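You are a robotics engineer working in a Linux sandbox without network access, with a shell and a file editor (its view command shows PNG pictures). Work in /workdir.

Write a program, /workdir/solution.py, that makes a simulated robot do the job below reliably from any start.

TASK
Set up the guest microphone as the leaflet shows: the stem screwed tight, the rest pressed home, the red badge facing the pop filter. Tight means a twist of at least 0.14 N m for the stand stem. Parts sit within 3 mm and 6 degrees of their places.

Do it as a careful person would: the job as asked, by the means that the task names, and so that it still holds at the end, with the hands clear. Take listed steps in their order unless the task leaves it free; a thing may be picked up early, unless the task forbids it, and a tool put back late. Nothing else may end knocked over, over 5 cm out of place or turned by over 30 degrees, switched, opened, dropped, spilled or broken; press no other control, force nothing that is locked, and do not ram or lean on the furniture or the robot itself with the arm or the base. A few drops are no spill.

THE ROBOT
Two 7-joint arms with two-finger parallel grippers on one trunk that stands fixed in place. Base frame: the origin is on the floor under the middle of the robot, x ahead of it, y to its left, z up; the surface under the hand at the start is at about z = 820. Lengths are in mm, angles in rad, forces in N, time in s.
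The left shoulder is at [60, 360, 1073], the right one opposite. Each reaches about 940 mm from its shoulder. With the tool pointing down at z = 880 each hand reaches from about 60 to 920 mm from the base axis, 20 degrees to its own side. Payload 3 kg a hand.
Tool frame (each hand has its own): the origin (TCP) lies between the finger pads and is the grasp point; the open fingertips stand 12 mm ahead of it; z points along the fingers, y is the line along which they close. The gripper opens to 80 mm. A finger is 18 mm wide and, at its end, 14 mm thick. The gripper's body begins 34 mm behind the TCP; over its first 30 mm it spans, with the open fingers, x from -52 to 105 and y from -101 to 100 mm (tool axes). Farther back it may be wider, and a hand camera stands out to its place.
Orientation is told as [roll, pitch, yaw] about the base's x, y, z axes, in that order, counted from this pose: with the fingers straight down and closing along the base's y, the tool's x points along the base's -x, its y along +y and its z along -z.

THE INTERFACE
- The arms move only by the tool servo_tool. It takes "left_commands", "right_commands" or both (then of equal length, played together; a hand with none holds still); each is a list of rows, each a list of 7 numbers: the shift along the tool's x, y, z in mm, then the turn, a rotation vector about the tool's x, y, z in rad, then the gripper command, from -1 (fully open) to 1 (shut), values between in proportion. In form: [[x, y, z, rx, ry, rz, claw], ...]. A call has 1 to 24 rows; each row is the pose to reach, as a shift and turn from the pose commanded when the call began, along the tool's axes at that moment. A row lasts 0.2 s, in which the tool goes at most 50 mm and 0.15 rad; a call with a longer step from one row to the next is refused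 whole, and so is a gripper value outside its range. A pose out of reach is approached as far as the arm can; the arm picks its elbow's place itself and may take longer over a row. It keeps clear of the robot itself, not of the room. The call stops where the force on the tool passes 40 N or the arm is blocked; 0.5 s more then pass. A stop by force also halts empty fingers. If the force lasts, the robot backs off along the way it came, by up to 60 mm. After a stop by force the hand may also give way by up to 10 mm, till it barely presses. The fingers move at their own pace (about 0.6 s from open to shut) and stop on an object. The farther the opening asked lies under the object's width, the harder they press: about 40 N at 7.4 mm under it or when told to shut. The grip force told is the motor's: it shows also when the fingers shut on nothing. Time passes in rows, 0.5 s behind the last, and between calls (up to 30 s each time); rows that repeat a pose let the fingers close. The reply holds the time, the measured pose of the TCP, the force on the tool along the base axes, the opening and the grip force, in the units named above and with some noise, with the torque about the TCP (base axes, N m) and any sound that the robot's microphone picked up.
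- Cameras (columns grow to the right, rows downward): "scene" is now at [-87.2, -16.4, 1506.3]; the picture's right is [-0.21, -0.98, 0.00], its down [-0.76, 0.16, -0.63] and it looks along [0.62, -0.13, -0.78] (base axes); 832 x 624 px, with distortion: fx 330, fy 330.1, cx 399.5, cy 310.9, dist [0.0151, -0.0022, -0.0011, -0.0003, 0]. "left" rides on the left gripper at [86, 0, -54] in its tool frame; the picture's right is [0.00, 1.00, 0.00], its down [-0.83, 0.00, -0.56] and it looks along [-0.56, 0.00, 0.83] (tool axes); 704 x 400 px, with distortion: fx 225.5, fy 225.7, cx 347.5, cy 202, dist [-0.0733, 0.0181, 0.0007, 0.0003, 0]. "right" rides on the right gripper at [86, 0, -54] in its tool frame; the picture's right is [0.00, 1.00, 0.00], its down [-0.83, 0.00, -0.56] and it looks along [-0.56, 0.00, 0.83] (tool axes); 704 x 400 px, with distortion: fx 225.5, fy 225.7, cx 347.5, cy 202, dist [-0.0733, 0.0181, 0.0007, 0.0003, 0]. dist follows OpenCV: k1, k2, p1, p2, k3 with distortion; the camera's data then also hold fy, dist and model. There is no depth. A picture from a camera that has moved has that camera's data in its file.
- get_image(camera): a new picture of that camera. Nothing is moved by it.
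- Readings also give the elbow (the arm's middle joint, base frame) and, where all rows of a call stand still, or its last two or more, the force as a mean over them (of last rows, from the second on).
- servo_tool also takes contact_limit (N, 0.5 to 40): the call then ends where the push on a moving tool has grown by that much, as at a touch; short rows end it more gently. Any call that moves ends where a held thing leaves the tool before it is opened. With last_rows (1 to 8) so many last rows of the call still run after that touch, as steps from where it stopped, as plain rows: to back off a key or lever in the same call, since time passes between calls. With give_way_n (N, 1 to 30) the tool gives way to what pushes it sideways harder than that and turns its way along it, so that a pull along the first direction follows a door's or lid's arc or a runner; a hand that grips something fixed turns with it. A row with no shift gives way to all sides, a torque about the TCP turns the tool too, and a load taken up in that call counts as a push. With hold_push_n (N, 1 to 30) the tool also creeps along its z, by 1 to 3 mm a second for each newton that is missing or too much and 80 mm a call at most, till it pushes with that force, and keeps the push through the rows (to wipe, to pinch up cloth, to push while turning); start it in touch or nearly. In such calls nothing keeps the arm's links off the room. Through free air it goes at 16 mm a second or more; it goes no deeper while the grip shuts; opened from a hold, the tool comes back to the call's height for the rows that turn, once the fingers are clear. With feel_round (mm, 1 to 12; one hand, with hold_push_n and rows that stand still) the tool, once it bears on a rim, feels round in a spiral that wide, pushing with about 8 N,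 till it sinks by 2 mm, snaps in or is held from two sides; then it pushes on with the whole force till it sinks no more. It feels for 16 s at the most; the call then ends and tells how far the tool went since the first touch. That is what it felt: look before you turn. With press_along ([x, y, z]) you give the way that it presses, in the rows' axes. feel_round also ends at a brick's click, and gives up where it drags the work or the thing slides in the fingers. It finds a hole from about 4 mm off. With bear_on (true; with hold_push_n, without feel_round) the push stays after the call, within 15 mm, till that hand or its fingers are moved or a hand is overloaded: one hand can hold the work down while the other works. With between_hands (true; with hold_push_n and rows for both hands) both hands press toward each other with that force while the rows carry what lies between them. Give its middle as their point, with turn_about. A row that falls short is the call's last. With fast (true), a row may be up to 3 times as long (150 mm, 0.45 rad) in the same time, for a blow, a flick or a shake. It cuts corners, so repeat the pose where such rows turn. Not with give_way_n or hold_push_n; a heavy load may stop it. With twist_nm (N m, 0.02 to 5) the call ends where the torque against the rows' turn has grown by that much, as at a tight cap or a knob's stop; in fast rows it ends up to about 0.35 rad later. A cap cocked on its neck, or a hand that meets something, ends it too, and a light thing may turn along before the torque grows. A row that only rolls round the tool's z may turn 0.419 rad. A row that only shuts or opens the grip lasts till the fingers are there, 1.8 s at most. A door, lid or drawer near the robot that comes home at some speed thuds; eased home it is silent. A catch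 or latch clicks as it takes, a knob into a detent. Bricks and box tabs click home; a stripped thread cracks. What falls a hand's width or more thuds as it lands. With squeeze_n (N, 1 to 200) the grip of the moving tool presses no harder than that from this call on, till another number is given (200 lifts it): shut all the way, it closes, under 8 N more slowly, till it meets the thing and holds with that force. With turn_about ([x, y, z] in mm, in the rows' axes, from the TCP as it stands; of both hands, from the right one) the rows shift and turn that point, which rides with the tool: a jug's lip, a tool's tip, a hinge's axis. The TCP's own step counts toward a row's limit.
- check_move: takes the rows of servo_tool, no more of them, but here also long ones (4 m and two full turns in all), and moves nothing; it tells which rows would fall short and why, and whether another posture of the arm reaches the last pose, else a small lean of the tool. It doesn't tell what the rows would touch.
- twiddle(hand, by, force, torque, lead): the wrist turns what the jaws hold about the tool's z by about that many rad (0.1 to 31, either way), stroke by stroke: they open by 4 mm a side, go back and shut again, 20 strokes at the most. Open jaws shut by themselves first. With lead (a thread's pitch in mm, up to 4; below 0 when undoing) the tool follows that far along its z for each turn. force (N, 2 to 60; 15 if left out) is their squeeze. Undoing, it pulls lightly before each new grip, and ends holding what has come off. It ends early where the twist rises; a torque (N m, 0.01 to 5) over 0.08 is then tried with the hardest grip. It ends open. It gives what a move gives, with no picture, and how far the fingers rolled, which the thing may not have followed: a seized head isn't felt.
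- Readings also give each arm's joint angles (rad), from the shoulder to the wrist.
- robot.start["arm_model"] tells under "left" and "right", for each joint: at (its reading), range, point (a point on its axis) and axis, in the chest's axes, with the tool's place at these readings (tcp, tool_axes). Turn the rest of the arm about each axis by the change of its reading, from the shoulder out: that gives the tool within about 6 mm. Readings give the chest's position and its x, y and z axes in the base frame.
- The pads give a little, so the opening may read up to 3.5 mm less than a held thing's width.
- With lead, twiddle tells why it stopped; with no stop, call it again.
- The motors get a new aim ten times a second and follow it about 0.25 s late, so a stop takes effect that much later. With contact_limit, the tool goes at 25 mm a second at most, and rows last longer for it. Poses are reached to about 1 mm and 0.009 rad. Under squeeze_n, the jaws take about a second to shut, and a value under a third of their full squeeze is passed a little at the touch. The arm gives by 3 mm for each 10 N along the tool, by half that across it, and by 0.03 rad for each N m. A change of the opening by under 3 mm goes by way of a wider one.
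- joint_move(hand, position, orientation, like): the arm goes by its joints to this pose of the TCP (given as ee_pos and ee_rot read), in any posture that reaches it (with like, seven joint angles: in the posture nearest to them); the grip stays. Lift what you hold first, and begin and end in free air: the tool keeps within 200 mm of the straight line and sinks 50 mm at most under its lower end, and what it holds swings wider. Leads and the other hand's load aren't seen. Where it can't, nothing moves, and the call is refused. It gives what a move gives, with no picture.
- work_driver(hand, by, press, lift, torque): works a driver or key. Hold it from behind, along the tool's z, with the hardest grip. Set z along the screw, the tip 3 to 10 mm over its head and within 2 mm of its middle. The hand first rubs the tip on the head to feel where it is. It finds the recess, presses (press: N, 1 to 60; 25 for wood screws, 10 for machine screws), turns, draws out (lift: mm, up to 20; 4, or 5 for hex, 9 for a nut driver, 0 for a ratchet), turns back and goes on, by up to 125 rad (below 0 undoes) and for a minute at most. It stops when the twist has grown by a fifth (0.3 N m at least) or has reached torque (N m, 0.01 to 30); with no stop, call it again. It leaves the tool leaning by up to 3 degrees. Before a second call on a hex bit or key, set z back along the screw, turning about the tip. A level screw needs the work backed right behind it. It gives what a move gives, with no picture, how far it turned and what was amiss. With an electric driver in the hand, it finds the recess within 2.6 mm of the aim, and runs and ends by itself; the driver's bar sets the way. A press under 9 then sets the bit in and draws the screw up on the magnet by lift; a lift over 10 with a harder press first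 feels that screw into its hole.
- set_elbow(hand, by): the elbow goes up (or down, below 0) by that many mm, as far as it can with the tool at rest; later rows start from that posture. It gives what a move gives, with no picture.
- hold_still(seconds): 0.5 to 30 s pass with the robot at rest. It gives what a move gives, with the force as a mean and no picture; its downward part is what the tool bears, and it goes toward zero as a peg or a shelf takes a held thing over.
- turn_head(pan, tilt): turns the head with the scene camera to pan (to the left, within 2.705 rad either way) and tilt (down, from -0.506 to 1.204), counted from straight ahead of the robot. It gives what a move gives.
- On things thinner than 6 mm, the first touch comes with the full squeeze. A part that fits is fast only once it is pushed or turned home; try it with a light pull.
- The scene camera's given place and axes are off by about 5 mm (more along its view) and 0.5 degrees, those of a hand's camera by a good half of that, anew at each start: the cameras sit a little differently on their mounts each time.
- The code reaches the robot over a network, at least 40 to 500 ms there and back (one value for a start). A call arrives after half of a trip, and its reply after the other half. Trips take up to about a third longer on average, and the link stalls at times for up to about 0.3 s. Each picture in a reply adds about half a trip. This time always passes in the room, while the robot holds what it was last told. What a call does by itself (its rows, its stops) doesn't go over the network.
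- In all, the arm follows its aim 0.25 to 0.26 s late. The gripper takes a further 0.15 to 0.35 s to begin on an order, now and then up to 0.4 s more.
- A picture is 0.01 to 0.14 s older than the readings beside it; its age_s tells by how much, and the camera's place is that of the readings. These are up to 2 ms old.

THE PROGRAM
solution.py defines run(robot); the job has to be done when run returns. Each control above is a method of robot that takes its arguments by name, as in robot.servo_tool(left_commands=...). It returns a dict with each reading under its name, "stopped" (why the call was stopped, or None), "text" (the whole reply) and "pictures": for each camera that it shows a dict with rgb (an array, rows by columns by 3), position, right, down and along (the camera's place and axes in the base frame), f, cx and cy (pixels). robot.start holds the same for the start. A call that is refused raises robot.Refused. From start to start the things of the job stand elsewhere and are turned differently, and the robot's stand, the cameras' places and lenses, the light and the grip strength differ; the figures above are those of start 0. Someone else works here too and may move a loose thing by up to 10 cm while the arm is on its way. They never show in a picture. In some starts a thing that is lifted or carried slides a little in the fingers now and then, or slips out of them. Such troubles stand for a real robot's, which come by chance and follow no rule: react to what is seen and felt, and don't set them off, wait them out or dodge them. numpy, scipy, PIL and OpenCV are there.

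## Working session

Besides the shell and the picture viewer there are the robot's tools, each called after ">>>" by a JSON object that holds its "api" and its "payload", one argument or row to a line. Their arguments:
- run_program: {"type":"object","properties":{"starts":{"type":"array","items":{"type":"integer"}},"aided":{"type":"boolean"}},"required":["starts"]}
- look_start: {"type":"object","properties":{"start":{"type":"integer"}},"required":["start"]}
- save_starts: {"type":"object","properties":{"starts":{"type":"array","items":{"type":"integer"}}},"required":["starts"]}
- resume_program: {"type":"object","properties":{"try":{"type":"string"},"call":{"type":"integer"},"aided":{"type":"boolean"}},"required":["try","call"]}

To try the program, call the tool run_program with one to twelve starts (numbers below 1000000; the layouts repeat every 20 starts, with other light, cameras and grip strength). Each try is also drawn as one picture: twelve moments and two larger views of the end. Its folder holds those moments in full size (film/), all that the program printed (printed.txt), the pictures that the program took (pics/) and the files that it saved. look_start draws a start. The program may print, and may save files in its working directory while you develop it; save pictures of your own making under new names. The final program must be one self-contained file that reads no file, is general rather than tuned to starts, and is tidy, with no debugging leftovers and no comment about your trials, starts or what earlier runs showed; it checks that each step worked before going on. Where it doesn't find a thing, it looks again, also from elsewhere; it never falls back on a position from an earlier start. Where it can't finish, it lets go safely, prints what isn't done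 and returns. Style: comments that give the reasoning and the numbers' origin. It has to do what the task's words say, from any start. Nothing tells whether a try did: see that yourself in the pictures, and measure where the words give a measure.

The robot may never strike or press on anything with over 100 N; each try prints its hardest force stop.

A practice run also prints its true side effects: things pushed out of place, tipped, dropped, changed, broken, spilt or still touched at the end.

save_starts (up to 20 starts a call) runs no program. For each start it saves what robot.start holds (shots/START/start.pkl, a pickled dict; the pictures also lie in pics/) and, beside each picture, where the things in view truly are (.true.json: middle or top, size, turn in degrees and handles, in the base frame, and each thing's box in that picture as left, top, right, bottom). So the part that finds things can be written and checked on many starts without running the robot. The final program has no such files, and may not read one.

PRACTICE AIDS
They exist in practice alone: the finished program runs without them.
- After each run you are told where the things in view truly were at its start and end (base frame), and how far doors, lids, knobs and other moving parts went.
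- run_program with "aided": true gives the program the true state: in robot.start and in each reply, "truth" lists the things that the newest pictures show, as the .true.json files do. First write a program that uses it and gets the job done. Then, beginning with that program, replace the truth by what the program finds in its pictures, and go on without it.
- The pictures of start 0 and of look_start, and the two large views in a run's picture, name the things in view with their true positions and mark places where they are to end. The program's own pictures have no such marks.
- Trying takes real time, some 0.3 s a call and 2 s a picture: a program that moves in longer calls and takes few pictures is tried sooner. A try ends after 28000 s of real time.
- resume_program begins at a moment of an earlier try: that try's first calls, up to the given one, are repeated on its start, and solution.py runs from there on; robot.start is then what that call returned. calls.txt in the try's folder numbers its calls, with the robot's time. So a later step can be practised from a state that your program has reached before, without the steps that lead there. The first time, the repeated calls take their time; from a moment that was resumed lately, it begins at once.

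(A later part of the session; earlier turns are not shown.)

>>> {"api": "run_program", "payload": {
  "starts": [210,211,212,213,214,215,216,217,218,219]
}}

```text
start 210: the program ran to its end; ended at 627 s after 298 calls; force stops 0; side effects: none; picture: runs/042_start210/film.png
truly, at the start (base frame, mm): guest microphone middle [394.0, -239.0, 884.0], turned 91.0 degrees; stand stem middle [442.0, 48.0, 855.0], turned -177.0 degrees; shock mount middle [521.0, 59.0, 845.0], turned -100.0 degrees; foam hood middle [506.0, -197.0, 851.0], turned 141.0 degrees; pop filter middle [475.0, 169.0, 827.0], turned -80.0 degrees; water jug middle [630.0, 330.0, 925.0], turned -90.0 degrees; microphone foot middle [470.0, -65.0, 845.0], turned -90.0 degrees; teaspoon middle [420.0, 320.0, 827.0], turned -5.0 degrees; leaflet middle [701.0, -45.0, 953.0], turned -90.0 degrees; mug middle [430.0, 420.0, 867.0], turned 180.0 degrees; kettle base plug middle [808.0, 480.0, 980.0], turned -90.0 degrees; spray bottle trigger middle [222.0, -545.0, 1045.0], turned to -0.0 degrees (shut 0.0, open 20.0)
truly, at the end (base frame, mm): guest microphone middle [470.0, -64.0, 988.0], turned -91.0 degrees; stand stem middle [470.0, -65.0, 882.0], turned -98.0 degrees; shock mount middle [470.0, -65.0, 929.0], turned -121.0 degrees; foam hood middle [470.0, -64.0, 1034.0], turned 156.0 degrees; pop filter middle [414.0, -65.0, 954.0], turned -92.0 degrees; spray bottle trigger middle [222.0, -545.0, 1045.0], turned to -0.0 degrees (shut 0.0, open 20.0); mug middle [430.0, 420.0, 867.0], turned 180.0 degrees; teaspoon middle [420.0, 320.0, 827.0], turned -5.0 degrees; water jug middle [630.0, 330.0, 925.0], turned -90.0 degrees; spray bottle middle [185.0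, -545.0, 955.0], turned 180.0 degrees; mug middle [315.0, -560.0, 867.0], turned 110.0 degrees; kettle switch middle [564.0, 612.0, 858.0], turned to 0.0 degrees (shut 0.0, open 14.0); script sheet middle [455.0, -620.0, 820.0], its own corners [[369.0, -715.0, 820.0], [515.0, -733.0, 821.0], [541.0, -525.0, 820.0], [394.0, -507.0, 820.0]], 100% lying open; on air switch middle [808.0, -415.0, 1120.0], turned to -0.0 degrees (shut 0.0, open 24.0); coaster middle [305.0, -675.0, 823.0], turned -73.0 degrees
truly, parts that move: spray bottle trigger turns from 0 (shut) to 20 (open) degrees: -0 at the start, -0 to -0 on the way, -0 at the end; kettle switch turns from 0 (shut) to 14 (open) degrees: 0 at the start, 0 to 0 on the way, 0 at the end; kettle lid turns from 0 (shut) to 82 (open) degrees: -0 at the start, -0 to -0 on the way, -0 at the end; on air switch turns from 0 (shut) to 24 (open) degrees: -0 at the start, -0 to -0 on the way, -0 at the end; cards drawer slides from 0 (shut) to 300 (open) mm: 0 at the start, 0 to 0 on the way, 0 at the end; cleaning drawer slides from 0 (shut) to 300 (open) mm: 0 at the start, 0 to 0 on the way, 0 at the end; stationery drawer slides from 0 (shut) to 300 (open) mm: 0 at the start, 0 to 0 on the way, 0 at the end
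The microphone is set up.

start 211: the program ran to its end; ended at 619 s after 292 calls; force stops 0; side effects: none; picture: runs/042_start211/film.png
truly, at the start (base frame, mm): guest microphone middle [491.0, 76.0, 884.0], turned -47.0 degrees; stand stem middle [414.0, 48.0, 855.0], turned 156.0 degrees; shock mount middle [601.0, 61.0, 845.0], turned -90.0 degrees; foam hood middle [503.0, -249.0, 851.0], turned 41.0 degrees; pop filter middle [495.0, 192.0, 827.0], turned -89.0 degrees; water jug middle [680.0, 330.0, 925.0], turned -90.0 degrees; succulent middle [760.0, -130.0, 1374.0], turned -90.0 degrees; teaspoon middle [470.0, 320.0, 827.0], turned -5.0 degrees; tumbler middle [750.0, 200.0, 1368.0], turned -90.0 degrees; mug middle [480.0, 420.0, 867.0], turned 180.0 degrees; leaflet middle [749.0, -65.0, 953.0], turned -90.0 degrees; tumbler middle [750.0, 100.0, 1368.0], turned -90.0 degrees; microphone foot middle [520.0, -65.0, 845.0], turned -90.0 degrees; spray bottle trigger middle [272.0, -545.0, 1045.0], turned to -0.0 degrees (shut 0.0, open 20.0); mug middle [365.0, -560.0, 867.0], turned 110.0 degrees
truly, at the end (base frame, mm): guest microphone middle [519.0, -66.0, 988.0], turned -90.0 degrees; stand stem middle [519.0, -66.0, 882.0], turned 164.0 degrees; shock mount middle [519.0, -66.0, 929.0], turned -115.0 degrees; foam hood middle [519.0, -66.0, 1034.0], turned 32.0 degrees; pop filter middle [463.0, -66.0, 954.0], turned -90.0 degrees; spray bottle trigger middle [272.0, -545.0, 1045.0], turned to -0.0 degrees (shut 0.0, open 20.0); mug middle [480.0, 420.0, 867.0], turned 180.0 degrees; spray bottle middle [235.0, -545.0, 955.0], turned -180.0 degrees; mug middle [365.0, -560.0, 867.0], turned 110.0 degrees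; teaspoon middle [470.0, 320.0, 827.0], turned -5.0 degrees; water jug middle [680.0, 330.0, 925.0], turned -90.0 degrees; tumbler middle [230.0, -635.0, 866.0], turned -90.0 degrees; script sheet middle [505.0, -620.0, 820.0], its own corners [[419.0, -715.0, 820.0], [566.0, -733.0, 821.0], [591.0, -525.0, 820.0], [444.0, -507.0, 820.0]], 100% lying open; coaster middle [355.0, -675.0, 823.0], turned -73.0 degrees; kettle switch middle [613.0, 613.0, 858.0], turned to 0.0 degrees (shut 0.0, open 14.0)
truly, parts that move: spray bottle trigger turns from 0 (shut) to 20 (open) degrees: -0 at the start, -0 to -0 on the way, -0 at the end; kettle switch turns from 0 (shut) to 14 (open) degrees: 0 at the start, 0 to 0 on the way, 0 at the end; kettle lid turns from 0 (shut) to 82 (open) degrees: -0 at the start, -0 to -0 on the way, -0 at the end; cards drawer slides from 0 (shut) to 300 (open) mm: 0 at the start, 0 to 0 on the way, 0 at the end; on air switch turns from 0 (shut) to 24 (open) degrees: -0 at the start, -0 to -0 on the way, -0 at the end; cleaning drawer slides from 0 (shut) to 300 (open) mm: 0 at the start, 0 to 0 on the way, 0 at the end; stationery drawer slides from 0 (shut) to 300 (open) mm: 0 at the start, 0 to 0 on the way, 0 at the end
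The microphone is set up.

start 212: the program ran to its end; ended at 527 s after 277 calls; force stops 0; side effects: none; picture: runs/042_start212/film.png
truly, at the start (base frame, mm): guest microphone middle [458.0, 19.0, 884.0], turned -66.0 degrees; stand stem middle [412.0, -81.0, 855.0], turned 173.0 degrees; shock mount middle [538.0, 6.0, 845.0], turned -82.0 degrees; foam hood middle [432.0, -309.0, 851.0], turned 171.0 degrees; pop filter middle [523.0, 120.0, 827.0], turned -92.0 degrees; water jug middle [680.0, 280.0, 925.0], turned -90.0 degrees; teaspoon middle [470.0, 270.0, 827.0], turned -5.0 degrees; mug middle [480.0, 370.0, 867.0], turned 180.0 degrees; leaflet middle [722.0, -157.0, 953.0], turned -89.0 degrees; tumbler middle [750.0, 150.0, 1368.0], turned -90.0 degrees; succulent middle [760.0, -180.0, 1374.0], turned -90.0 degrees; tumbler middle [750.0, 50.0, 1368.0], turned -90.0 degrees; mug middle [780.0, 320.0, 1369.0], turned 140.0 degrees; kettle base plug middle [858.0, 430.0, 980.0], turned -90.0 degrees; microphone foot middle [520.0, -115.0, 845.0], turned -90.0 degrees; spray bottle trigger middle [272.0, -595.0, 1045.0], turned to -0.0 degrees (shut 0.0, open 20.0)
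truly, at the end (base frame, mm): guest microphone middle [521.0, -115.0, 988.0], turned -90.0 degrees; stand stem middle [521.0, -116.0, 882.0], turned -150.0 degrees; shock mount middle [521.0, -116.0, 929.0], turned -127.0 degrees; foam hood middle [521.0, -115.0, 1034.0], turned 160.0 degrees; pop filter middle [465.0, -116.0, 954.0], turned -90.0 degrees; spray bottle trigger middle [272.0, -595.0, 1045.0], turned to -0.0 degrees (shut 0.0, open 20.0); mug middle [480.0, 370.0, 867.0], turned 180.0 degrees; spray bottle middle [235.0, -595.0, 955.0], turned 180.0 degrees; teaspoon middle [470.0, 270.0, 827.0], turned -5.0 degrees; mug middle [365.0, -610.0, 867.0], turned 110.0 degrees; water jug middle [680.0, 280.0, 925.0], turned -90.0 degrees; kettle switch middle [614.0, 562.0, 858.0], turned to 0.0 degrees (shut 0.0, open 14.0); microphone foot middle [521.0, -116.0, 845.0], turned -90.0 degrees; mug middle [735.0, 505.0, 1369.0], turned -110.0 degrees; tumbler middle [230.0, -685.0, 866.0], turned -90.0 degrees; script sheet middle [505.0, -670.0, 820.0], its own corners [[419.0, -765.0, 820.0], [565.0, -783.0, 821.0], [591.0, -575.0, 820.0], [444.0, -557.0, 820.0]], 100% lying open
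truly, parts that move: spray bottle trigger turns from 0 (shut) to 20 (open) degrees: -0 at the start, -0 to -0 on the way, -0 at the end; kettle switch turns from 0 (shut) to 14 (open) degrees: 0 at the start, 0 to 0 on the way, 0 at the end; kettle lid turns from 0 (shut) to 82 (open) degrees: -0 at the start, -0 to -0 on the way, -0 at the end; cards drawer slides from 0 (shut) to 300 (open) mm: 0 at the start, 0 to 0 on the way, 0 at the end; on air switch turns from 0 (shut) to 24 (open) degrees: -0 at the start, -0 to -0 on the way, -0 at the end; cleaning drawer slides from 0 (shut) to 300 (open) mm: 0 at the start, 0 to 0 on the way, 0 at the end; stationery drawer slides from 0 (shut) to 300 (open) mm: 0 at the start, 0 to 0 on the way, 0 at the end
The microphone is set up.

start 213: the program ran to its end; ended at 627 s after 300 calls; force stops 0; side effects: none; picture: runs/042_start213/film.png
truly, at the start (base frame, mm): guest microphone middle [675.0, -293.0, 884.0], turned -105.0 degrees; stand stem middle [617.0, -180.0, 855.0], turned 144.0 degrees; shock mount middle [652.0, 77.0, 845.0], turned 94.0 degrees; foam hood middle [696.0, -211.0, 851.0], turned -99.0 degrees; pop filter middle [616.0, 178.0, 827.0], turned -90.0 degrees; tumbler middle [850.0, 100.0, 1368.0], turned -90.0 degrees; spray bottle trigger middle [372.0, -545.0, 1045.0], turned to -0.0 degrees (shut 0.0, open 20.0); water jug middle [780.0, 330.0, 925.0], turned -90.0 degrees; mug middle [880.0, 370.0, 1369.0], turned 140.0 degrees; leaflet middle [849.0, -73.0, 953.0], turned -88.0 degrees; succulent middle [860.0, -130.0, 1374.0], turned -90.0 degrees; teaspoon middle [570.0, 320.0, 827.0], turned -5.0 degrees; spray bottle middle [335.0, -545.0, 955.0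], turned -180.0 degrees; mug middle [465.0, -560.0, 867.0], turned 110.0 degrees; microphone foot middle [620.0, -65.0, 845.0], turned -90.0 degrees; mug middle [580.0, 420.0, 867.0], turned 180.0 degrees
truly, at the end (base frame, mm): guest microphone middle [619.0, -65.0, 988.0], turned -90.0 degrees; stand stem middle [619.0, -65.0, 882.0], turned -128.0 degrees; shock mount middle [619.0, -65.0, 929.0], turned 69.0 degrees; foam hood middle [619.0, -65.0, 1034.0], turned -90.0 degrees; pop filter middle [563.0, -65.0, 954.0], turned -90.0 degrees; spray bottle trigger middle [372.0, -545.0, 1045.0], turned to -0.0 degrees (shut 0.0, open 20.0); spray bottle middle [335.0, -545.0, 955.0], turned -180.0 degrees; mug middle [465.0, -560.0, 867.0], turned 110.0 degrees; mug middle [580.0, 420.0, 867.0], turned 180.0 degrees; teaspoon middle [570.0, 320.0, 827.0], turned -5.0 degrees; tumbler middle [330.0, -635.0, 866.0], turned -90.0 degrees; coaster middle [455.0, -675.0, 823.0], turned -73.0 degrees
truly, parts that move: spray bottle trigger turns from 0 (shut) to 20 (open) degrees: -0 at the start, -0 to -0 on the way, -0 at the end; cards drawer slides from 0 (shut) to 300 (open) mm: 0 at the start, 0 to 0 on the way, 0 at the end; on air switch turns from 0 (shut) to 24 (open) degrees: -0 at the start, -0 to -0 on the way, -0 at the end; cleaning drawer slides from 0 (shut) to 300 (open) mm: 0 at the start, 0 to 0 on the way, 0 at the end; stationery drawer slides from 0 (shut) to 300 (open) mm: 0 at the start, 0 to 0 on the way, 0 at the end
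The microphone is set up.

start 214: the program ran to its end; ended at 621 s after 316 calls; force stops 0; side effects: none; picture: runs/042_start214/film.png
truly, at the start (base frame, mm): guest microphone middle [506.0, -198.0, 884.0], turned -76.0 degrees; stand stem middle [517.0, 260.0, 855.0], turned 80.0 degrees; shock mount middle [542.0, 68.0, 845.0], turned 135.0 degrees; foam hood middle [599.0, -265.0, 851.0], turned -115.0 degrees; pop filter middle [544.0, 183.0, 827.0], turned -88.0 degrees; water jug middle [730.0, 330.0, 925.0], turned -90.0 degrees; mug middle [530.0, 420.0, 867.0], turned 180.0 degrees; teaspoon middle [520.0, 320.0, 827.0], turned -5.0 degrees; microphone foot middle [570.0, -65.0, 845.0], turned -90.0 degrees; tumbler middle [800.0, 200.0, 1368.0], turned -90.0 degrees; mug middle [830.0, 370.0, 1369.0], turned 140.0 degrees; kettle base plug middle [908.0, 480.0, 980.0], turned -90.0 degrees; tumbler middle [800.0, 100.0, 1368.0], turned -90.0 degrees; spray bottle trigger middle [322.0, -545.0, 1045.0], turned to -0.0 degrees (shut 0.0, open 20.0); kettle lid middle [761.0, 664.0, 1035.0], turned to -0.0 degrees (shut 0.0, open 82.0); leaflet middle [799.0, -65.0, 953.0], turned -90.0 degrees
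truly, at the end (base frame, mm): guest microphone middle [570.0, -65.0, 988.0], turned -90.0 degrees; stand stem middle [570.0, -65.0, 882.0], turned 105.0 degrees; shock mount middle [570.0, -65.0, 929.0], turned 160.0 degrees; foam hood middle [570.0, -65.0, 1034.0], turned -104.0 degrees; pop filter middle [514.0, -65.0, 954.0], turned -91.0 degrees; spray bottle trigger middle [322.0, -545.0, 1045.0], turned to -0.0 degrees (shut 0.0, open 20.0); spray bottle middle [285.0, -545.0, 955.0], turned 180.0 degrees; mug middle [530.0, 420.0, 867.0], turned 180.0 degrees; mug middle [415.0, -560.0, 867.0], turned 110.0 degrees; teaspoon middle [520.0, 320.0, 827.0], turned -5.0 degrees; tumbler middle [280.0, -635.0, 866.0], turned -90.0 degrees; water jug middle [730.0, 330.0, 925.0], turned -90.0 degrees; coaster middle [405.0, -675.0, 823.0], turned -73.0 degrees; script sheet middle [555.0, -620.0, 820.0], its own corners [[469.0, -715.0, 820.0], [615.0, -733.0, 821.0], [641.0, -525.0, 820.0], [494.0, -507.0, 820.0]], 100% lying open
truly, parts that move: spray bottle trigger turns from 0 (shut) to 20 (open) degrees: -0 at the start, -0 to -0 on the way, -0 at the end; kettle lid turns from 0 (shut) to 82 (open) degrees: -0 at the start, -0 to -0 on the way, -0 at the end; cards drawer slides from 0 (shut) to 300 (open) mm: 0 at the start, 0 to 0 on the way, 0 at the end; on air switch turns from 0 (shut) to 24 (open) degrees: -0 at the start, -0 to -0 on the way, -0 at the end; stationery drawer slides from 0 (shut) to 300 (open) mm: 0 at the start, 0 to 0 on the way, 0 at the end; kettle switch turns from 0 (shut) to 14 (open) degrees: 0 at the start, 0 to 0 on the way, 0 at the end; spares drawer slides from 0 (shut) to 300 (open) mm: 0 at the start, 0 to 0 on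 the way, 0 at the end; cleaning drawer slides from 0 (shut) to 300 (open) mm: 0 at the start, 0 to 0 on the way, 0 at the end
Trying again: the foam hood is not where it was.
The microphone is set up.

start 215: the program ran to its end; ended at 572 s after 298 calls; force stops 0; side effects: none; picture: runs/042_start215/film.png
truly, at the start (base frame, mm): guest microphone middle [381.0, -197.0, 884.0], turned 99.0 degrees; stand stem middle [316.0, 70.0, 855.0], turned -66.0 degrees; shock mount middle [405.0, 60.0, 845.0], turned -80.0 degrees; foam hood middle [483.0, -279.0, 851.0], turned -123.0 degrees; pop filter middle [426.0, 169.0, 827.0], turned -94.0 degrees; water jug middle [580.0, 330.0, 925.0], turned -90.0 degrees; leaflet middle [649.0, -65.0, 953.0], turned -90.0 degrees; teaspoon middle [370.0, 320.0, 827.0], turned -5.0 degrees; tumbler middle [650.0, 100.0, 1368.0], turned -90.0 degrees; microphone foot middle [420.0, -65.0, 845.0], turned -90.0 degrees; mug middle [380.0, 420.0, 867.0], turned 180.0 degrees; spray bottle trigger middle [172.0, -545.0, 1045.0], turned to -0.0 degrees (shut 0.0, open 20.0); cards drawer middle [413.0, -36.0, 691.0], slid to 0.0 (shut 0.0, open 300.0)
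truly, at the end (base frame, mm): guest microphone middle [420.0, -66.0, 988.0], turned -91.0 degrees; stand stem middle [420.0, -65.0, 882.0], turned 158.0 degrees; shock mount middle [420.0, -65.0, 929.0], turned -46.0 degrees; foam hood middle [420.0, -66.0, 1034.0], turned -133.0 degrees; pop filter middle [364.0, -65.0, 954.0], turned -90.0 degrees; spray bottle trigger middle [172.0, -545.0, 1045.0], turned to -0.0 degrees (shut 0.0, open 20.0); mug middle [380.0, 420.0, 867.0], turned 180.0 degrees; water jug middle [580.0, 330.0, 925.0], turned -90.0 degrees; teaspoon middle [370.0, 320.0, 827.0], turned -5.0 degrees; mug middle [265.0, -560.0, 867.0], turned 110.0 degrees; spray bottle middle [135.0, -545.0, 955.0], turned -180.0 degrees; on air switch middle [758.0, -415.0, 1120.0], turned to -0.0 degrees (shut 0.0, open 24.0); kettle lid middle [611.0, 665.0, 1035.0], turned to -0.0 degrees (shut 0.0, open 82.0); tumbler middle [650.0, 200.0, 1368.0], turned -90.0 degrees; kettle switch middle [513.0, 613.0, 858.0], turned to 0.0 degrees (shut 0.0, open 14.0); script sheet middle [405.0, -620.0, 820.0], its own corners [[319.0, -715.0, 820.0], [466.0, -733.0, 821.0], [491.0, -525.0, 820.0], [344.0, -507.0, 820.0]], 100% lying open
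truly, parts that move: spray bottle trigger turns from 0 (shut) to 20 (open) degrees: -0 at the start, -0 to -0 on the way, -0 at the end; cards drawer slides from 0 (shut) to 300 (open) mm: 0 at the start, 0 to 0 on the way, 0 at the end; kettle lid turns from 0 (shut) to 82 (open) degrees: -0 at the start, -0 to -0 on the way, -0 at the end; kettle switch turns from 0 (shut) to 14 (open) degrees: 0 at the start, 0 to 0 on the way, 0 at the end; on air switch turns from 0 (shut) to 24 (open) degrees: -0 at the start, -0 to -0 on the way, -0 at the end; cleaning drawer slides from 0 (shut) to 300 (open) mm: 0 at the start, 0 to 0 on the way, 0 at the end; stationery drawer slides from 0 (shut) to 300 (open) mm: 0 at the start, 0 to 0 on the way, 0 at the end
The microphone is set up.

start 216: the program ran to its end; ended at 1055 s after 475 calls; force stops 0; side effects: none; picture: runs/042_start216/film.png
truly, at the start (base frame, mm): guest microphone middle [474.0, -197.0, 884.0], turned -165.0 degrees; stand stem middle [366.0, -127.0, 855.0], turned 56.0 degrees; shock mount middle [480.0, 75.0, 845.0], turned -85.0 degrees; foam hood middle [530.0, -286.0, 851.0], turned 25.0 degrees; pop filter middle [481.0, 168.0, 827.0], turned -88.0 degrees; on air switch middle [808.0, -415.0, 1120.0], turned to -0.0 degrees (shut 0.0, open 24.0); leaflet middle [699.0, -65.0, 953.0], turned -90.0 degrees; water jug middle [630.0, 330.0, 925.0], turned -90.0 degrees; microphone foot middle [470.0, -65.0, 845.0], turned -90.0 degrees; tumbler middle [700.0, 100.0, 1368.0], turned -90.0 degrees; tumbler middle [700.0, 200.0, 1368.0], turned -90.0 degrees; succulent middle [710.0, -130.0, 1374.0], turned -90.0 degrees; teaspoon middle [420.0, 320.0, 827.0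], turned -5.0 degrees; mug middle [430.0, 420.0, 867.0], turned 180.0 degrees; spray bottle trigger middle [222.0, -545.0, 1045.0], turned to -0.0 degrees (shut 0.0, open 20.0); cards drawer middle [463.0, -36.0, 691.0], slid to 0.0 (shut 0.0, open 300.0)
truly, at the end (base frame, mm): guest microphone middle [484.0, -84.0, 988.0], turned -95.0 degrees; stand stem middle [484.0, -84.0, 882.0], turned 102.0 degrees; shock mount middle [484.0, -84.0, 929.0], turned -114.0 degrees; foam hood middle [484.0, -84.0, 1034.0], turned 11.0 degrees; pop filter middle [529.0, 262.0, 827.0], turned -110.0 degrees; spray bottle trigger middle [222.0, -545.0, 1045.0], turned to -0.0 degrees (shut 0.0, open 20.0); mug middle [430.0, 420.0, 867.0], turned 180.0 degrees; teaspoon middle [416.0, 308.0, 827.0], turned 8.0 degrees; spray bottle middle [185.0, -545.0, 955.0], turned -180.0 degrees; mug middle [315.0, -560.0, 867.0], turned 110.0 degrees; water jug middle [633.0, 328.0, 925.0], turned -86.0 degrees; script sheet middle [455.0, -620.0, 820.0], its own corners [[369.0, -715.0, 820.0], [516.0, -733.0, 821.0], [541.0, -525.0, 820.0], [394.0, -507.0, 820.0]], 100% lying open; kettle switch middle [563.0, 613.0, 858.0], turned to 0.0 degrees (shut 0.0, open 14.0); mug middle [730.0, 370.0, 1369.0], turned 140.0 degrees; tumbler middle [700.0, 200.0, 1368.0], turned -90.0 degrees; mug middle [685.0, 555.0, 1369.0], turned -110.0 degrees
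truly, parts that move: on air switch turns from 0 (shut) to 24 (open) degrees: -0 at the start, -0 to -0 on the way, -0 at the end; spray bottle trigger turns from 0 (shut) to 20 (open) degrees: -0 at the start, -0 to -0 on the way, -0 at the end; cards drawer slides from 0 (shut) to 300 (open) mm: 0 at the start, 0 to 0 on the way, 0 at the end; kettle switch turns from 0 (shut) to 14 (open) degrees: 0 at the start, 0 to 0 on the way, 0 at the end; kettle lid turns from 0 (shut) to 82 (open) degrees: -0 at the start, -0 to -0 on the way, -0 at the end; cleaning drawer slides from 0 (shut) to 300 (open) mm: 0 at the start, 0 to 0 on the way, 0 at the end; stationery drawer slides from 0 (shut) to 300 (open) mm: 0 at the start, 0 to 0 on the way, 0 at the end
Trying again: the pop filter is not where it was.
Trying again: the left hand was stopped on its way.
Trying again: the hands have no room at the pop filter.
Trying again: the hands have no room at the pop filter.
Trying again: the hands have no room at the pop filter.
Trying again: the hands have no room at the pop filter.
Trying again: the hands have no room at the pop filter.
Trying again: the hands have no room at the pop filter.
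Trying again: the hands have no room at the pop filter.
Trying again: the hands have no room at the pop filter.
Trying again: the hands have no room at the pop filter.
Trying again: the hands have no room at the pop filter.
Not fitted: pop filter.

start 217: the program ran to its end; ended at 898 s after 407 calls; force stops 0; side effects: none; picture: runs/042_start217/film.png
truly, at the start (base frame, mm): guest microphone middle [530.0, -186.0, 884.0], turned -75.0 degrees; stand stem middle [687.0, -173.0, 855.0], turned 126.0 degrees; shock mount middle [636.0, 56.0, 845.0], turned -82.0 degrees; foam hood middle [665.0, -246.0, 851.0], turned 22.0 degrees; pop filter middle [622.0, 174.0, 827.0], turned -93.0 degrees; teaspoon middle [570.0, 320.0, 827.0], turned -5.0 degrees; spray bottle trigger middle [372.0, -545.0, 1045.0], turned to -0.0 degrees (shut 0.0, open 20.0); mug middle [580.0, 420.0, 867.0], turned 180.0 degrees; microphone foot middle [620.0, -65.0, 845.0], turned -90.0 degrees; mug middle [465.0, -560.0, 867.0], turned 110.0 degrees; water jug middle [780.0, 330.0, 925.0], turned -90.0 degrees; spray bottle middle [335.0, -545.0, 955.0], turned 180.0 degrees; script sheet middle [605.0, -620.0, 820.0], its own corners [[519.0, -715.0, 820.0], [665.0, -733.0, 821.0], [691.0, -525.0, 820.0], [544.0, -507.0, 820.0]], 100% lying open; leaflet middle [849.0, -65.0, 953.0], turned -90.0 degrees; succulent middle [860.0, -130.0, 1374.0], turned -90.0 degrees; cards drawer middle [613.0, -36.0, 691.0], slid to 0.0 (shut 0.0, open 300.0)
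truly, at the end (base frame, mm): guest microphone middle [620.0, -65.0, 988.0], turned -89.0 degrees; stand stem middle [620.0, -65.0, 882.0], turned 152.0 degrees; shock mount middle [620.0, -65.0, 929.0], turned -50.0 degrees; foam hood middle [620.0, -65.0, 1034.0], turned 12.0 degrees; pop filter middle [564.0, -65.0, 954.0], turned -91.0 degrees; spray bottle trigger middle [372.0, -545.0, 1045.0], turned to -0.0 degrees (shut 0.0, open 20.0); spray bottle middle [335.0, -545.0, 955.0], turned 180.0 degrees; mug middle [465.0, -560.0, 867.0], turned 110.0 degrees; mug middle [580.0, 420.0, 867.0], turned 180.0 degrees; teaspoon middle [570.0, 320.0, 827.0], turned -5.0 degrees; tumbler middle [330.0, -635.0, 866.0], turned -90.0 degrees; coaster middle [455.0, -675.0, 823.0], turned -73.0 degrees
truly, parts that move: spray bottle trigger turns from 0 (shut) to 20 (open) degrees: -0 at the start, -0 to -0 on the way, -0 at the end; cards drawer slides from 0 (shut) to 300 (open) mm: 0 at the start, 0 to 0 on the way, 0 at the end; on air switch turns from 0 (shut) to 24 (open) degrees: -0 at the start, -0 to -0 on the way, -0 at the end; cleaning drawer slides from 0 (shut) to 300 (open) mm: 0 at the start, 0 to 0 on the way, 0 at the end; stationery drawer slides from 0 (shut) to 300 (open) mm: 0 at the start, 0 to 0 on the way, 0 at the end
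Trying again: the shock mount is not firmly in the fingers.
Trying again: the shock mount is not firmly in the fingers.
Trying again: the shock mount is not where it was.
The microphone is set up.

start 218: the program ran to its end; ended at 553 s after 291 calls; force stops 0; side effects: none; picture: runs/042_start218/film.png
truly, at the start (base frame, mm): guest microphone middle [624.0, -353.0, 884.0], turned 119.0 degrees; stand stem middle [465.0, 20.0, 855.0], turned -86.0 degrees; shock mount middle [631.0, 9.0, 845.0], turned -180.0 degrees; foam hood middle [532.0, -241.0, 851.0], turned 104.0 degrees; pop filter middle [553.0, 107.0, 827.0], turned -83.0 degrees; microphone foot middle [570.0, -115.0, 845.0], turned -90.0 degrees; teaspoon middle [520.0, 270.0, 827.0], turned -5.0 degrees; leaflet middle [797.0, -160.0, 953.0], turned -88.0 degrees; water jug middle [730.0, 280.0, 925.0], turned -90.0 degrees; mug middle [530.0, 370.0, 867.0], turned 180.0 degrees; tumbler middle [800.0, 150.0, 1368.0], turned -90.0 degrees; spray bottle trigger middle [322.0, -595.0, 1045.0], turned to -0.0 degrees (shut 0.0, open 20.0); tumbler middle [800.0, 50.0, 1368.0], turned -90.0 degrees; succulent middle [810.0, -180.0, 1374.0], turned -90.0 degrees; mug middle [415.0, -610.0, 867.0], turned 110.0 degrees; spray bottle middle [285.0, -595.0, 955.0], turned 180.0 degrees
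truly, at the end (base frame, mm): guest microphone middle [570.0, -115.0, 988.0], turned -89.0 degrees; stand stem middle [569.0, -115.0, 882.0], turned -36.0 degrees; shock mount middle [569.0, -115.0, 929.0], turned -155.0 degrees; foam hood middle [570.0, -115.0, 1034.0], turned 87.0 degrees; pop filter middle [513.0, -115.0, 954.0], turned -92.0 degrees; spray bottle trigger middle [322.0, -595.0, 1045.0], turned to -0.0 degrees (shut 0.0, open 20.0); mug middle [530.0, 370.0, 867.0], turned 180.0 degrees; spray bottle middle [285.0, -595.0, 955.0], turned 180.0 degrees; teaspoon middle [520.0, 270.0, 827.0], turned -5.0 degrees; mug middle [415.0, -610.0, 867.0], turned 110.0 degrees; water jug middle [730.0, 280.0, 925.0], turned -90.0 degrees; tumbler middle [280.0, -685.0, 866.0], turned -90.0 degrees; kettle switch middle [664.0, 562.0, 858.0], turned to 0.0 degrees (shut 0.0, open 14.0); microphone foot middle [569.0, -115.0, 845.0], turned -90.0 degrees
truly, parts that move: spray bottle trigger turns from 0 (shut) to 20 (open) degrees: -0 at the start, -0 to -0 on the way, -0 at the end; cards drawer slides from 0 (shut) to 300 (open) mm: 0 at the start, 0 to 0 on the way, 0 at the end; kettle switch turns from 0 (shut) to 14 (open) degrees: 0 at the start, 0 to 0 on the way, 0 at the end; on air switch turns from 0 (shut) to 24 (open) degrees: -0 at the start, -0 to -0 on the way, -0 at the end; cleaning drawer slides from 0 (shut) to 300 (open) mm: 0 at the start, 0 to 0 on the way, 0 at the end; stationery drawer slides from 0 (shut) to 300 (open) mm: 0 at the start, 0 to 0 on the way, 0 at the end
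The microphone is set up.

start 219: the program ran to its end; ended at 533 s after 295 calls; force stops 0; side effects: none; picture: runs/042_start219/film.png
truly, at the start (base frame, mm): guest microphone middle [451.0, -101.0, 884.0], turned 45.0 degrees; stand stem middle [642.0, -267.0, 855.0], turned -116.0 degrees; shock mount middle [502.0, 5.0, 845.0], turned -97.0 degrees; foam hood middle [572.0, -307.0, 851.0], turned -15.0 degrees; pop filter middle [570.0, 124.0, 827.0], turned -95.0 degrees; water jug middle [730.0, 280.0, 925.0], turned -90.0 degrees; teaspoon middle [520.0, 270.0, 827.0], turned -5.0 degrees; tumbler middle [800.0, 150.0, 1368.0], turned -90.0 degrees; mug middle [530.0, 370.0, 867.0], turned 180.0 degrees; tumbler middle [800.0, 50.0, 1368.0], turned -90.0 degrees; microphone foot middle [570.0, -115.0, 845.0], turned -90.0 degrees; spray bottle trigger middle [322.0, -595.0, 1045.0], turned to -0.0 degrees (shut 0.0, open 20.0); mug middle [830.0, 320.0, 1369.0], turned 140.0 degrees; kettle base plug middle [908.0, 430.0, 980.0], turned -90.0 degrees; leaflet middle [802.0, -124.0, 953.0], turned -90.0 degrees; spray bottle middle [285.0, -595.0, 955.0], turned -180.0 degrees
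truly, at the end (base frame, mm): guest microphone middle [570.0, -116.0, 988.0], turned -89.0 degrees; stand stem middle [570.0, -115.0, 882.0], turned 113.0 degrees; shock mount middle [570.0, -115.0, 929.0], turned -117.0 degrees; foam hood middle [570.0, -116.0, 1034.0], turned -24.0 degrees; pop filter middle [514.0, -115.0, 954.0], turned -90.0 degrees; spray bottle trigger middle [322.0, -595.0, 1045.0], turned to -0.0 degrees (shut 0.0, open 20.0); mug middle [530.0, 370.0, 867.0], turned 180.0 degrees; spray bottle middle [285.0, -595.0, 955.0], turned -180.0 degrees; teaspoon middle [520.0, 270.0, 827.0], turned -5.0 degrees; mug middle [415.0, -610.0, 867.0], turned 110.0 degrees; water jug middle [730.0, 280.0, 925.0], turned -90.0 degrees; tumbler middle [280.0, -685.0, 866.0], turned -90.0 degrees; kettle switch middle [663.0, 563.0, 858.0], turned to 0.0 degrees (shut 0.0, open 14.0); microphone foot middle [570.0, -115.0, 845.0], turned -90.0 degrees
truly, parts that move: spray bottle trigger turns from 0 (shut) to 20 (open) degrees: -0 at the start, -0 to -0 on the way, -0 at the end; kettle switch turns from 0 (shut) to 14 (open) degrees: 0 at the start, 0 to 0 on the way, 0 at the end; cards drawer slides from 0 (shut) to 300 (open) mm: 0 at the start, 0 to 0 on the way, 0 at the end; on air switch turns from 0 (shut) to 24 (open) degrees: -0 at the start, -0 to -0 on the way, -0 at the end; cleaning drawer slides from 0 (shut) to 300 (open) mm: 0 at the start, 0 to 0 on the way, 0 at the end; stationery drawer slides from 0 (shut) to 300 (open) mm: 0 at the start, 0 to 0 on the way, 0 at the end
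The microphone is set up.
```

```bash
cd /workdir && md5sum solution.py && wc -l solution.py src/*.py && ls runs | tail -15 && cat runs/042_start216/printed.txt && ls runs/042_start216 runs/042_start216/film && cat runs/042_start216/calls.txt | cut -c1-200 | tail -120
```

```text
b2ba38e4bda65d1c40404a71d691292f  solution.py
  1419 solution.py
   218 src/a_geometry.py
   358 src/b_vision.py
   118 src/c_arm.py
   236 src/d_bench.py
   489 src/e_job.py
  2838 total
039_start205
040_start205
041_start62
041_start72
041_start79
042_start210
042_start211
042_start212
042_start213
042_start214
042_start215
042_start216
042_start217
042_start218
042_start219
Trying again: the pop filter is not where it was.
Trying again: the left hand was stopped on its way.
Trying again: the hands have no room at the pop filter.
Trying again: the hands have no room at the pop filter.
Trying again: the hands have no room at the pop filter.
Trying again: the hands have no room at the pop filter.
Trying again: the hands have no room at the pop filter.
Trying again: the hands have no room at the pop filter.
Trying again: the hands have no room at the pop filter.
Trying again: the hands have no room at the pop filter.
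Trying again: the hands have no room at the pop filter.
Trying again: the hands have no room at the pop filter.
Not fitted: pop filter.
runs/042_start216:
calls.txt
film
film.png
pics
printed.txt
solution.py

runs/042_start216/film:
00_0s.png
01_22s.png
02_64s.png
03_104s.png
04_169s.png
05_257s.png
06_355s.png
07_443s.png
08_547s.png
09_683s.png
10_935s.png
11_1055s.png
356 816.0 s servo_tool
357 816.3 s get_image
358 819.5 s servo_tool
359 821.7 s set_elbow
360 822.1 s get_image
361 825.5 s servo_tool
362 825.9 s get_image
363 829.1 s servo_tool
364 831.8 s servo_tool
365 832.1 s get_image
366 835.2 s servo_tool
367 835.6 s get_image
368 839.2 s servo_tool
369 840.2 s servo_tool
370 840.6 s get_image
371 845.1 s servo_tool
372 848.2 s servo_tool
373 849.2 s servo_tool
374 851.8 s servo_tool
375 852.1 s get_image
376 855.0 s servo_tool
377 855.4 s get_image
378 858.9 s servo_tool
379 859.3 s get_image
380 863.4 s servo_tool
381 865.8 s servo_tool
382 866.2 s get_image
383 869.3 s servo_tool
384 869.7 s get_image
385 873.4 s servo_tool
386 874.5 s servo_tool
387 874.8 s get_image
388 880.3 s servo_tool
389 883.4 s servo_tool
390 884.4 s servo_tool
391 887.8 s servo_tool
392 888.1 s get_image
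393 891.9 s servo_tool
394 892.2 s get_image
395 895.8 s servo_tool
396 896.1 s get_image
397 899.4 s servo_tool
398 902.0 s servo_tool
399 902.3 s get_image
400 905.5 s servo_tool
401 905.8 s get_image
402 909.3 s servo_tool
403 910.4 s servo_tool
404 910.7 s get_image
405 915.3 s servo_tool
406 918.4 s servo_tool
407 919.4 s servo_tool
408 922.0 s servo_tool
409 922.3 s get_image
410 925.3 s servo_tool
411 925.6 s get_image
412 929.2 s servo_tool
413 929.5 s get_image
414 932.9 s servo_tool
415 935.4 s servo_tool
416 935.8 s get_image
417 938.9 s servo_tool
418 939.3 s get_image
419 942.8 s servo_tool
420 943.8 s servo_tool
421 944.1 s get_image
422 948.6 s servo_tool
423 951.7 s servo_tool
424 952.8 s servo_tool
425 955.3 s servo_tool
426 955.7 s get_image
427 958.6 s servo_tool
428 959.0 s get_image
429 962.5 s servo_tool
430 962.8 s get_image
431 966.2 s servo_tool
432 968.8 s servo_tool
433 969.1 s get_image
434 972.3 s servo_tool
435 972.6 s get_image
436 976.2 s servo_tool
437 977.3 s servo_tool
438 977.7 s get_image
439 982.3 s servo_tool
440 985.4 s servo_tool
441 986.5 s servo_tool
442 989.0 s servo_tool
443 989.4 s get_image
444 992.3 s servo_tool
445 992.7 s get_image
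446 996.2 s servo_tool
447 996.6 s get_image
448 999.9 s servo_tool
449 1002.3 s servo_tool
450 1002.7 s get_image
451 1005.8 s servo_tool
452 1007.4 s set_elbow
453 1007.8 s get_image
454 1011.4 s servo_tool
455 1012.4 s servo_tool
456 1012.8 s get_image
457 1018.5 s servo_tool
458 1021.5 s servo_tool
459 1022.6 s servo_tool
460 1025.1 s servo_tool
461 1025.4 s get_image
462 1028.3 s servo_tool
463 1030.0 s set_elbow
464 1030.3 s get_image
465 1033.9 s servo_tool
466 1034.2 s get_image
467 1037.6 s servo_tool
468 1040.0 s servo_tool
469 1040.3 s get_image
470 1043.5 s servo_tool
471 1043.9 s get_image
472 1047.4 s servo_tool
473 1048.4 s servo_tool
474 1048.8 s get_image
475 1055.1 s servo_tool
```

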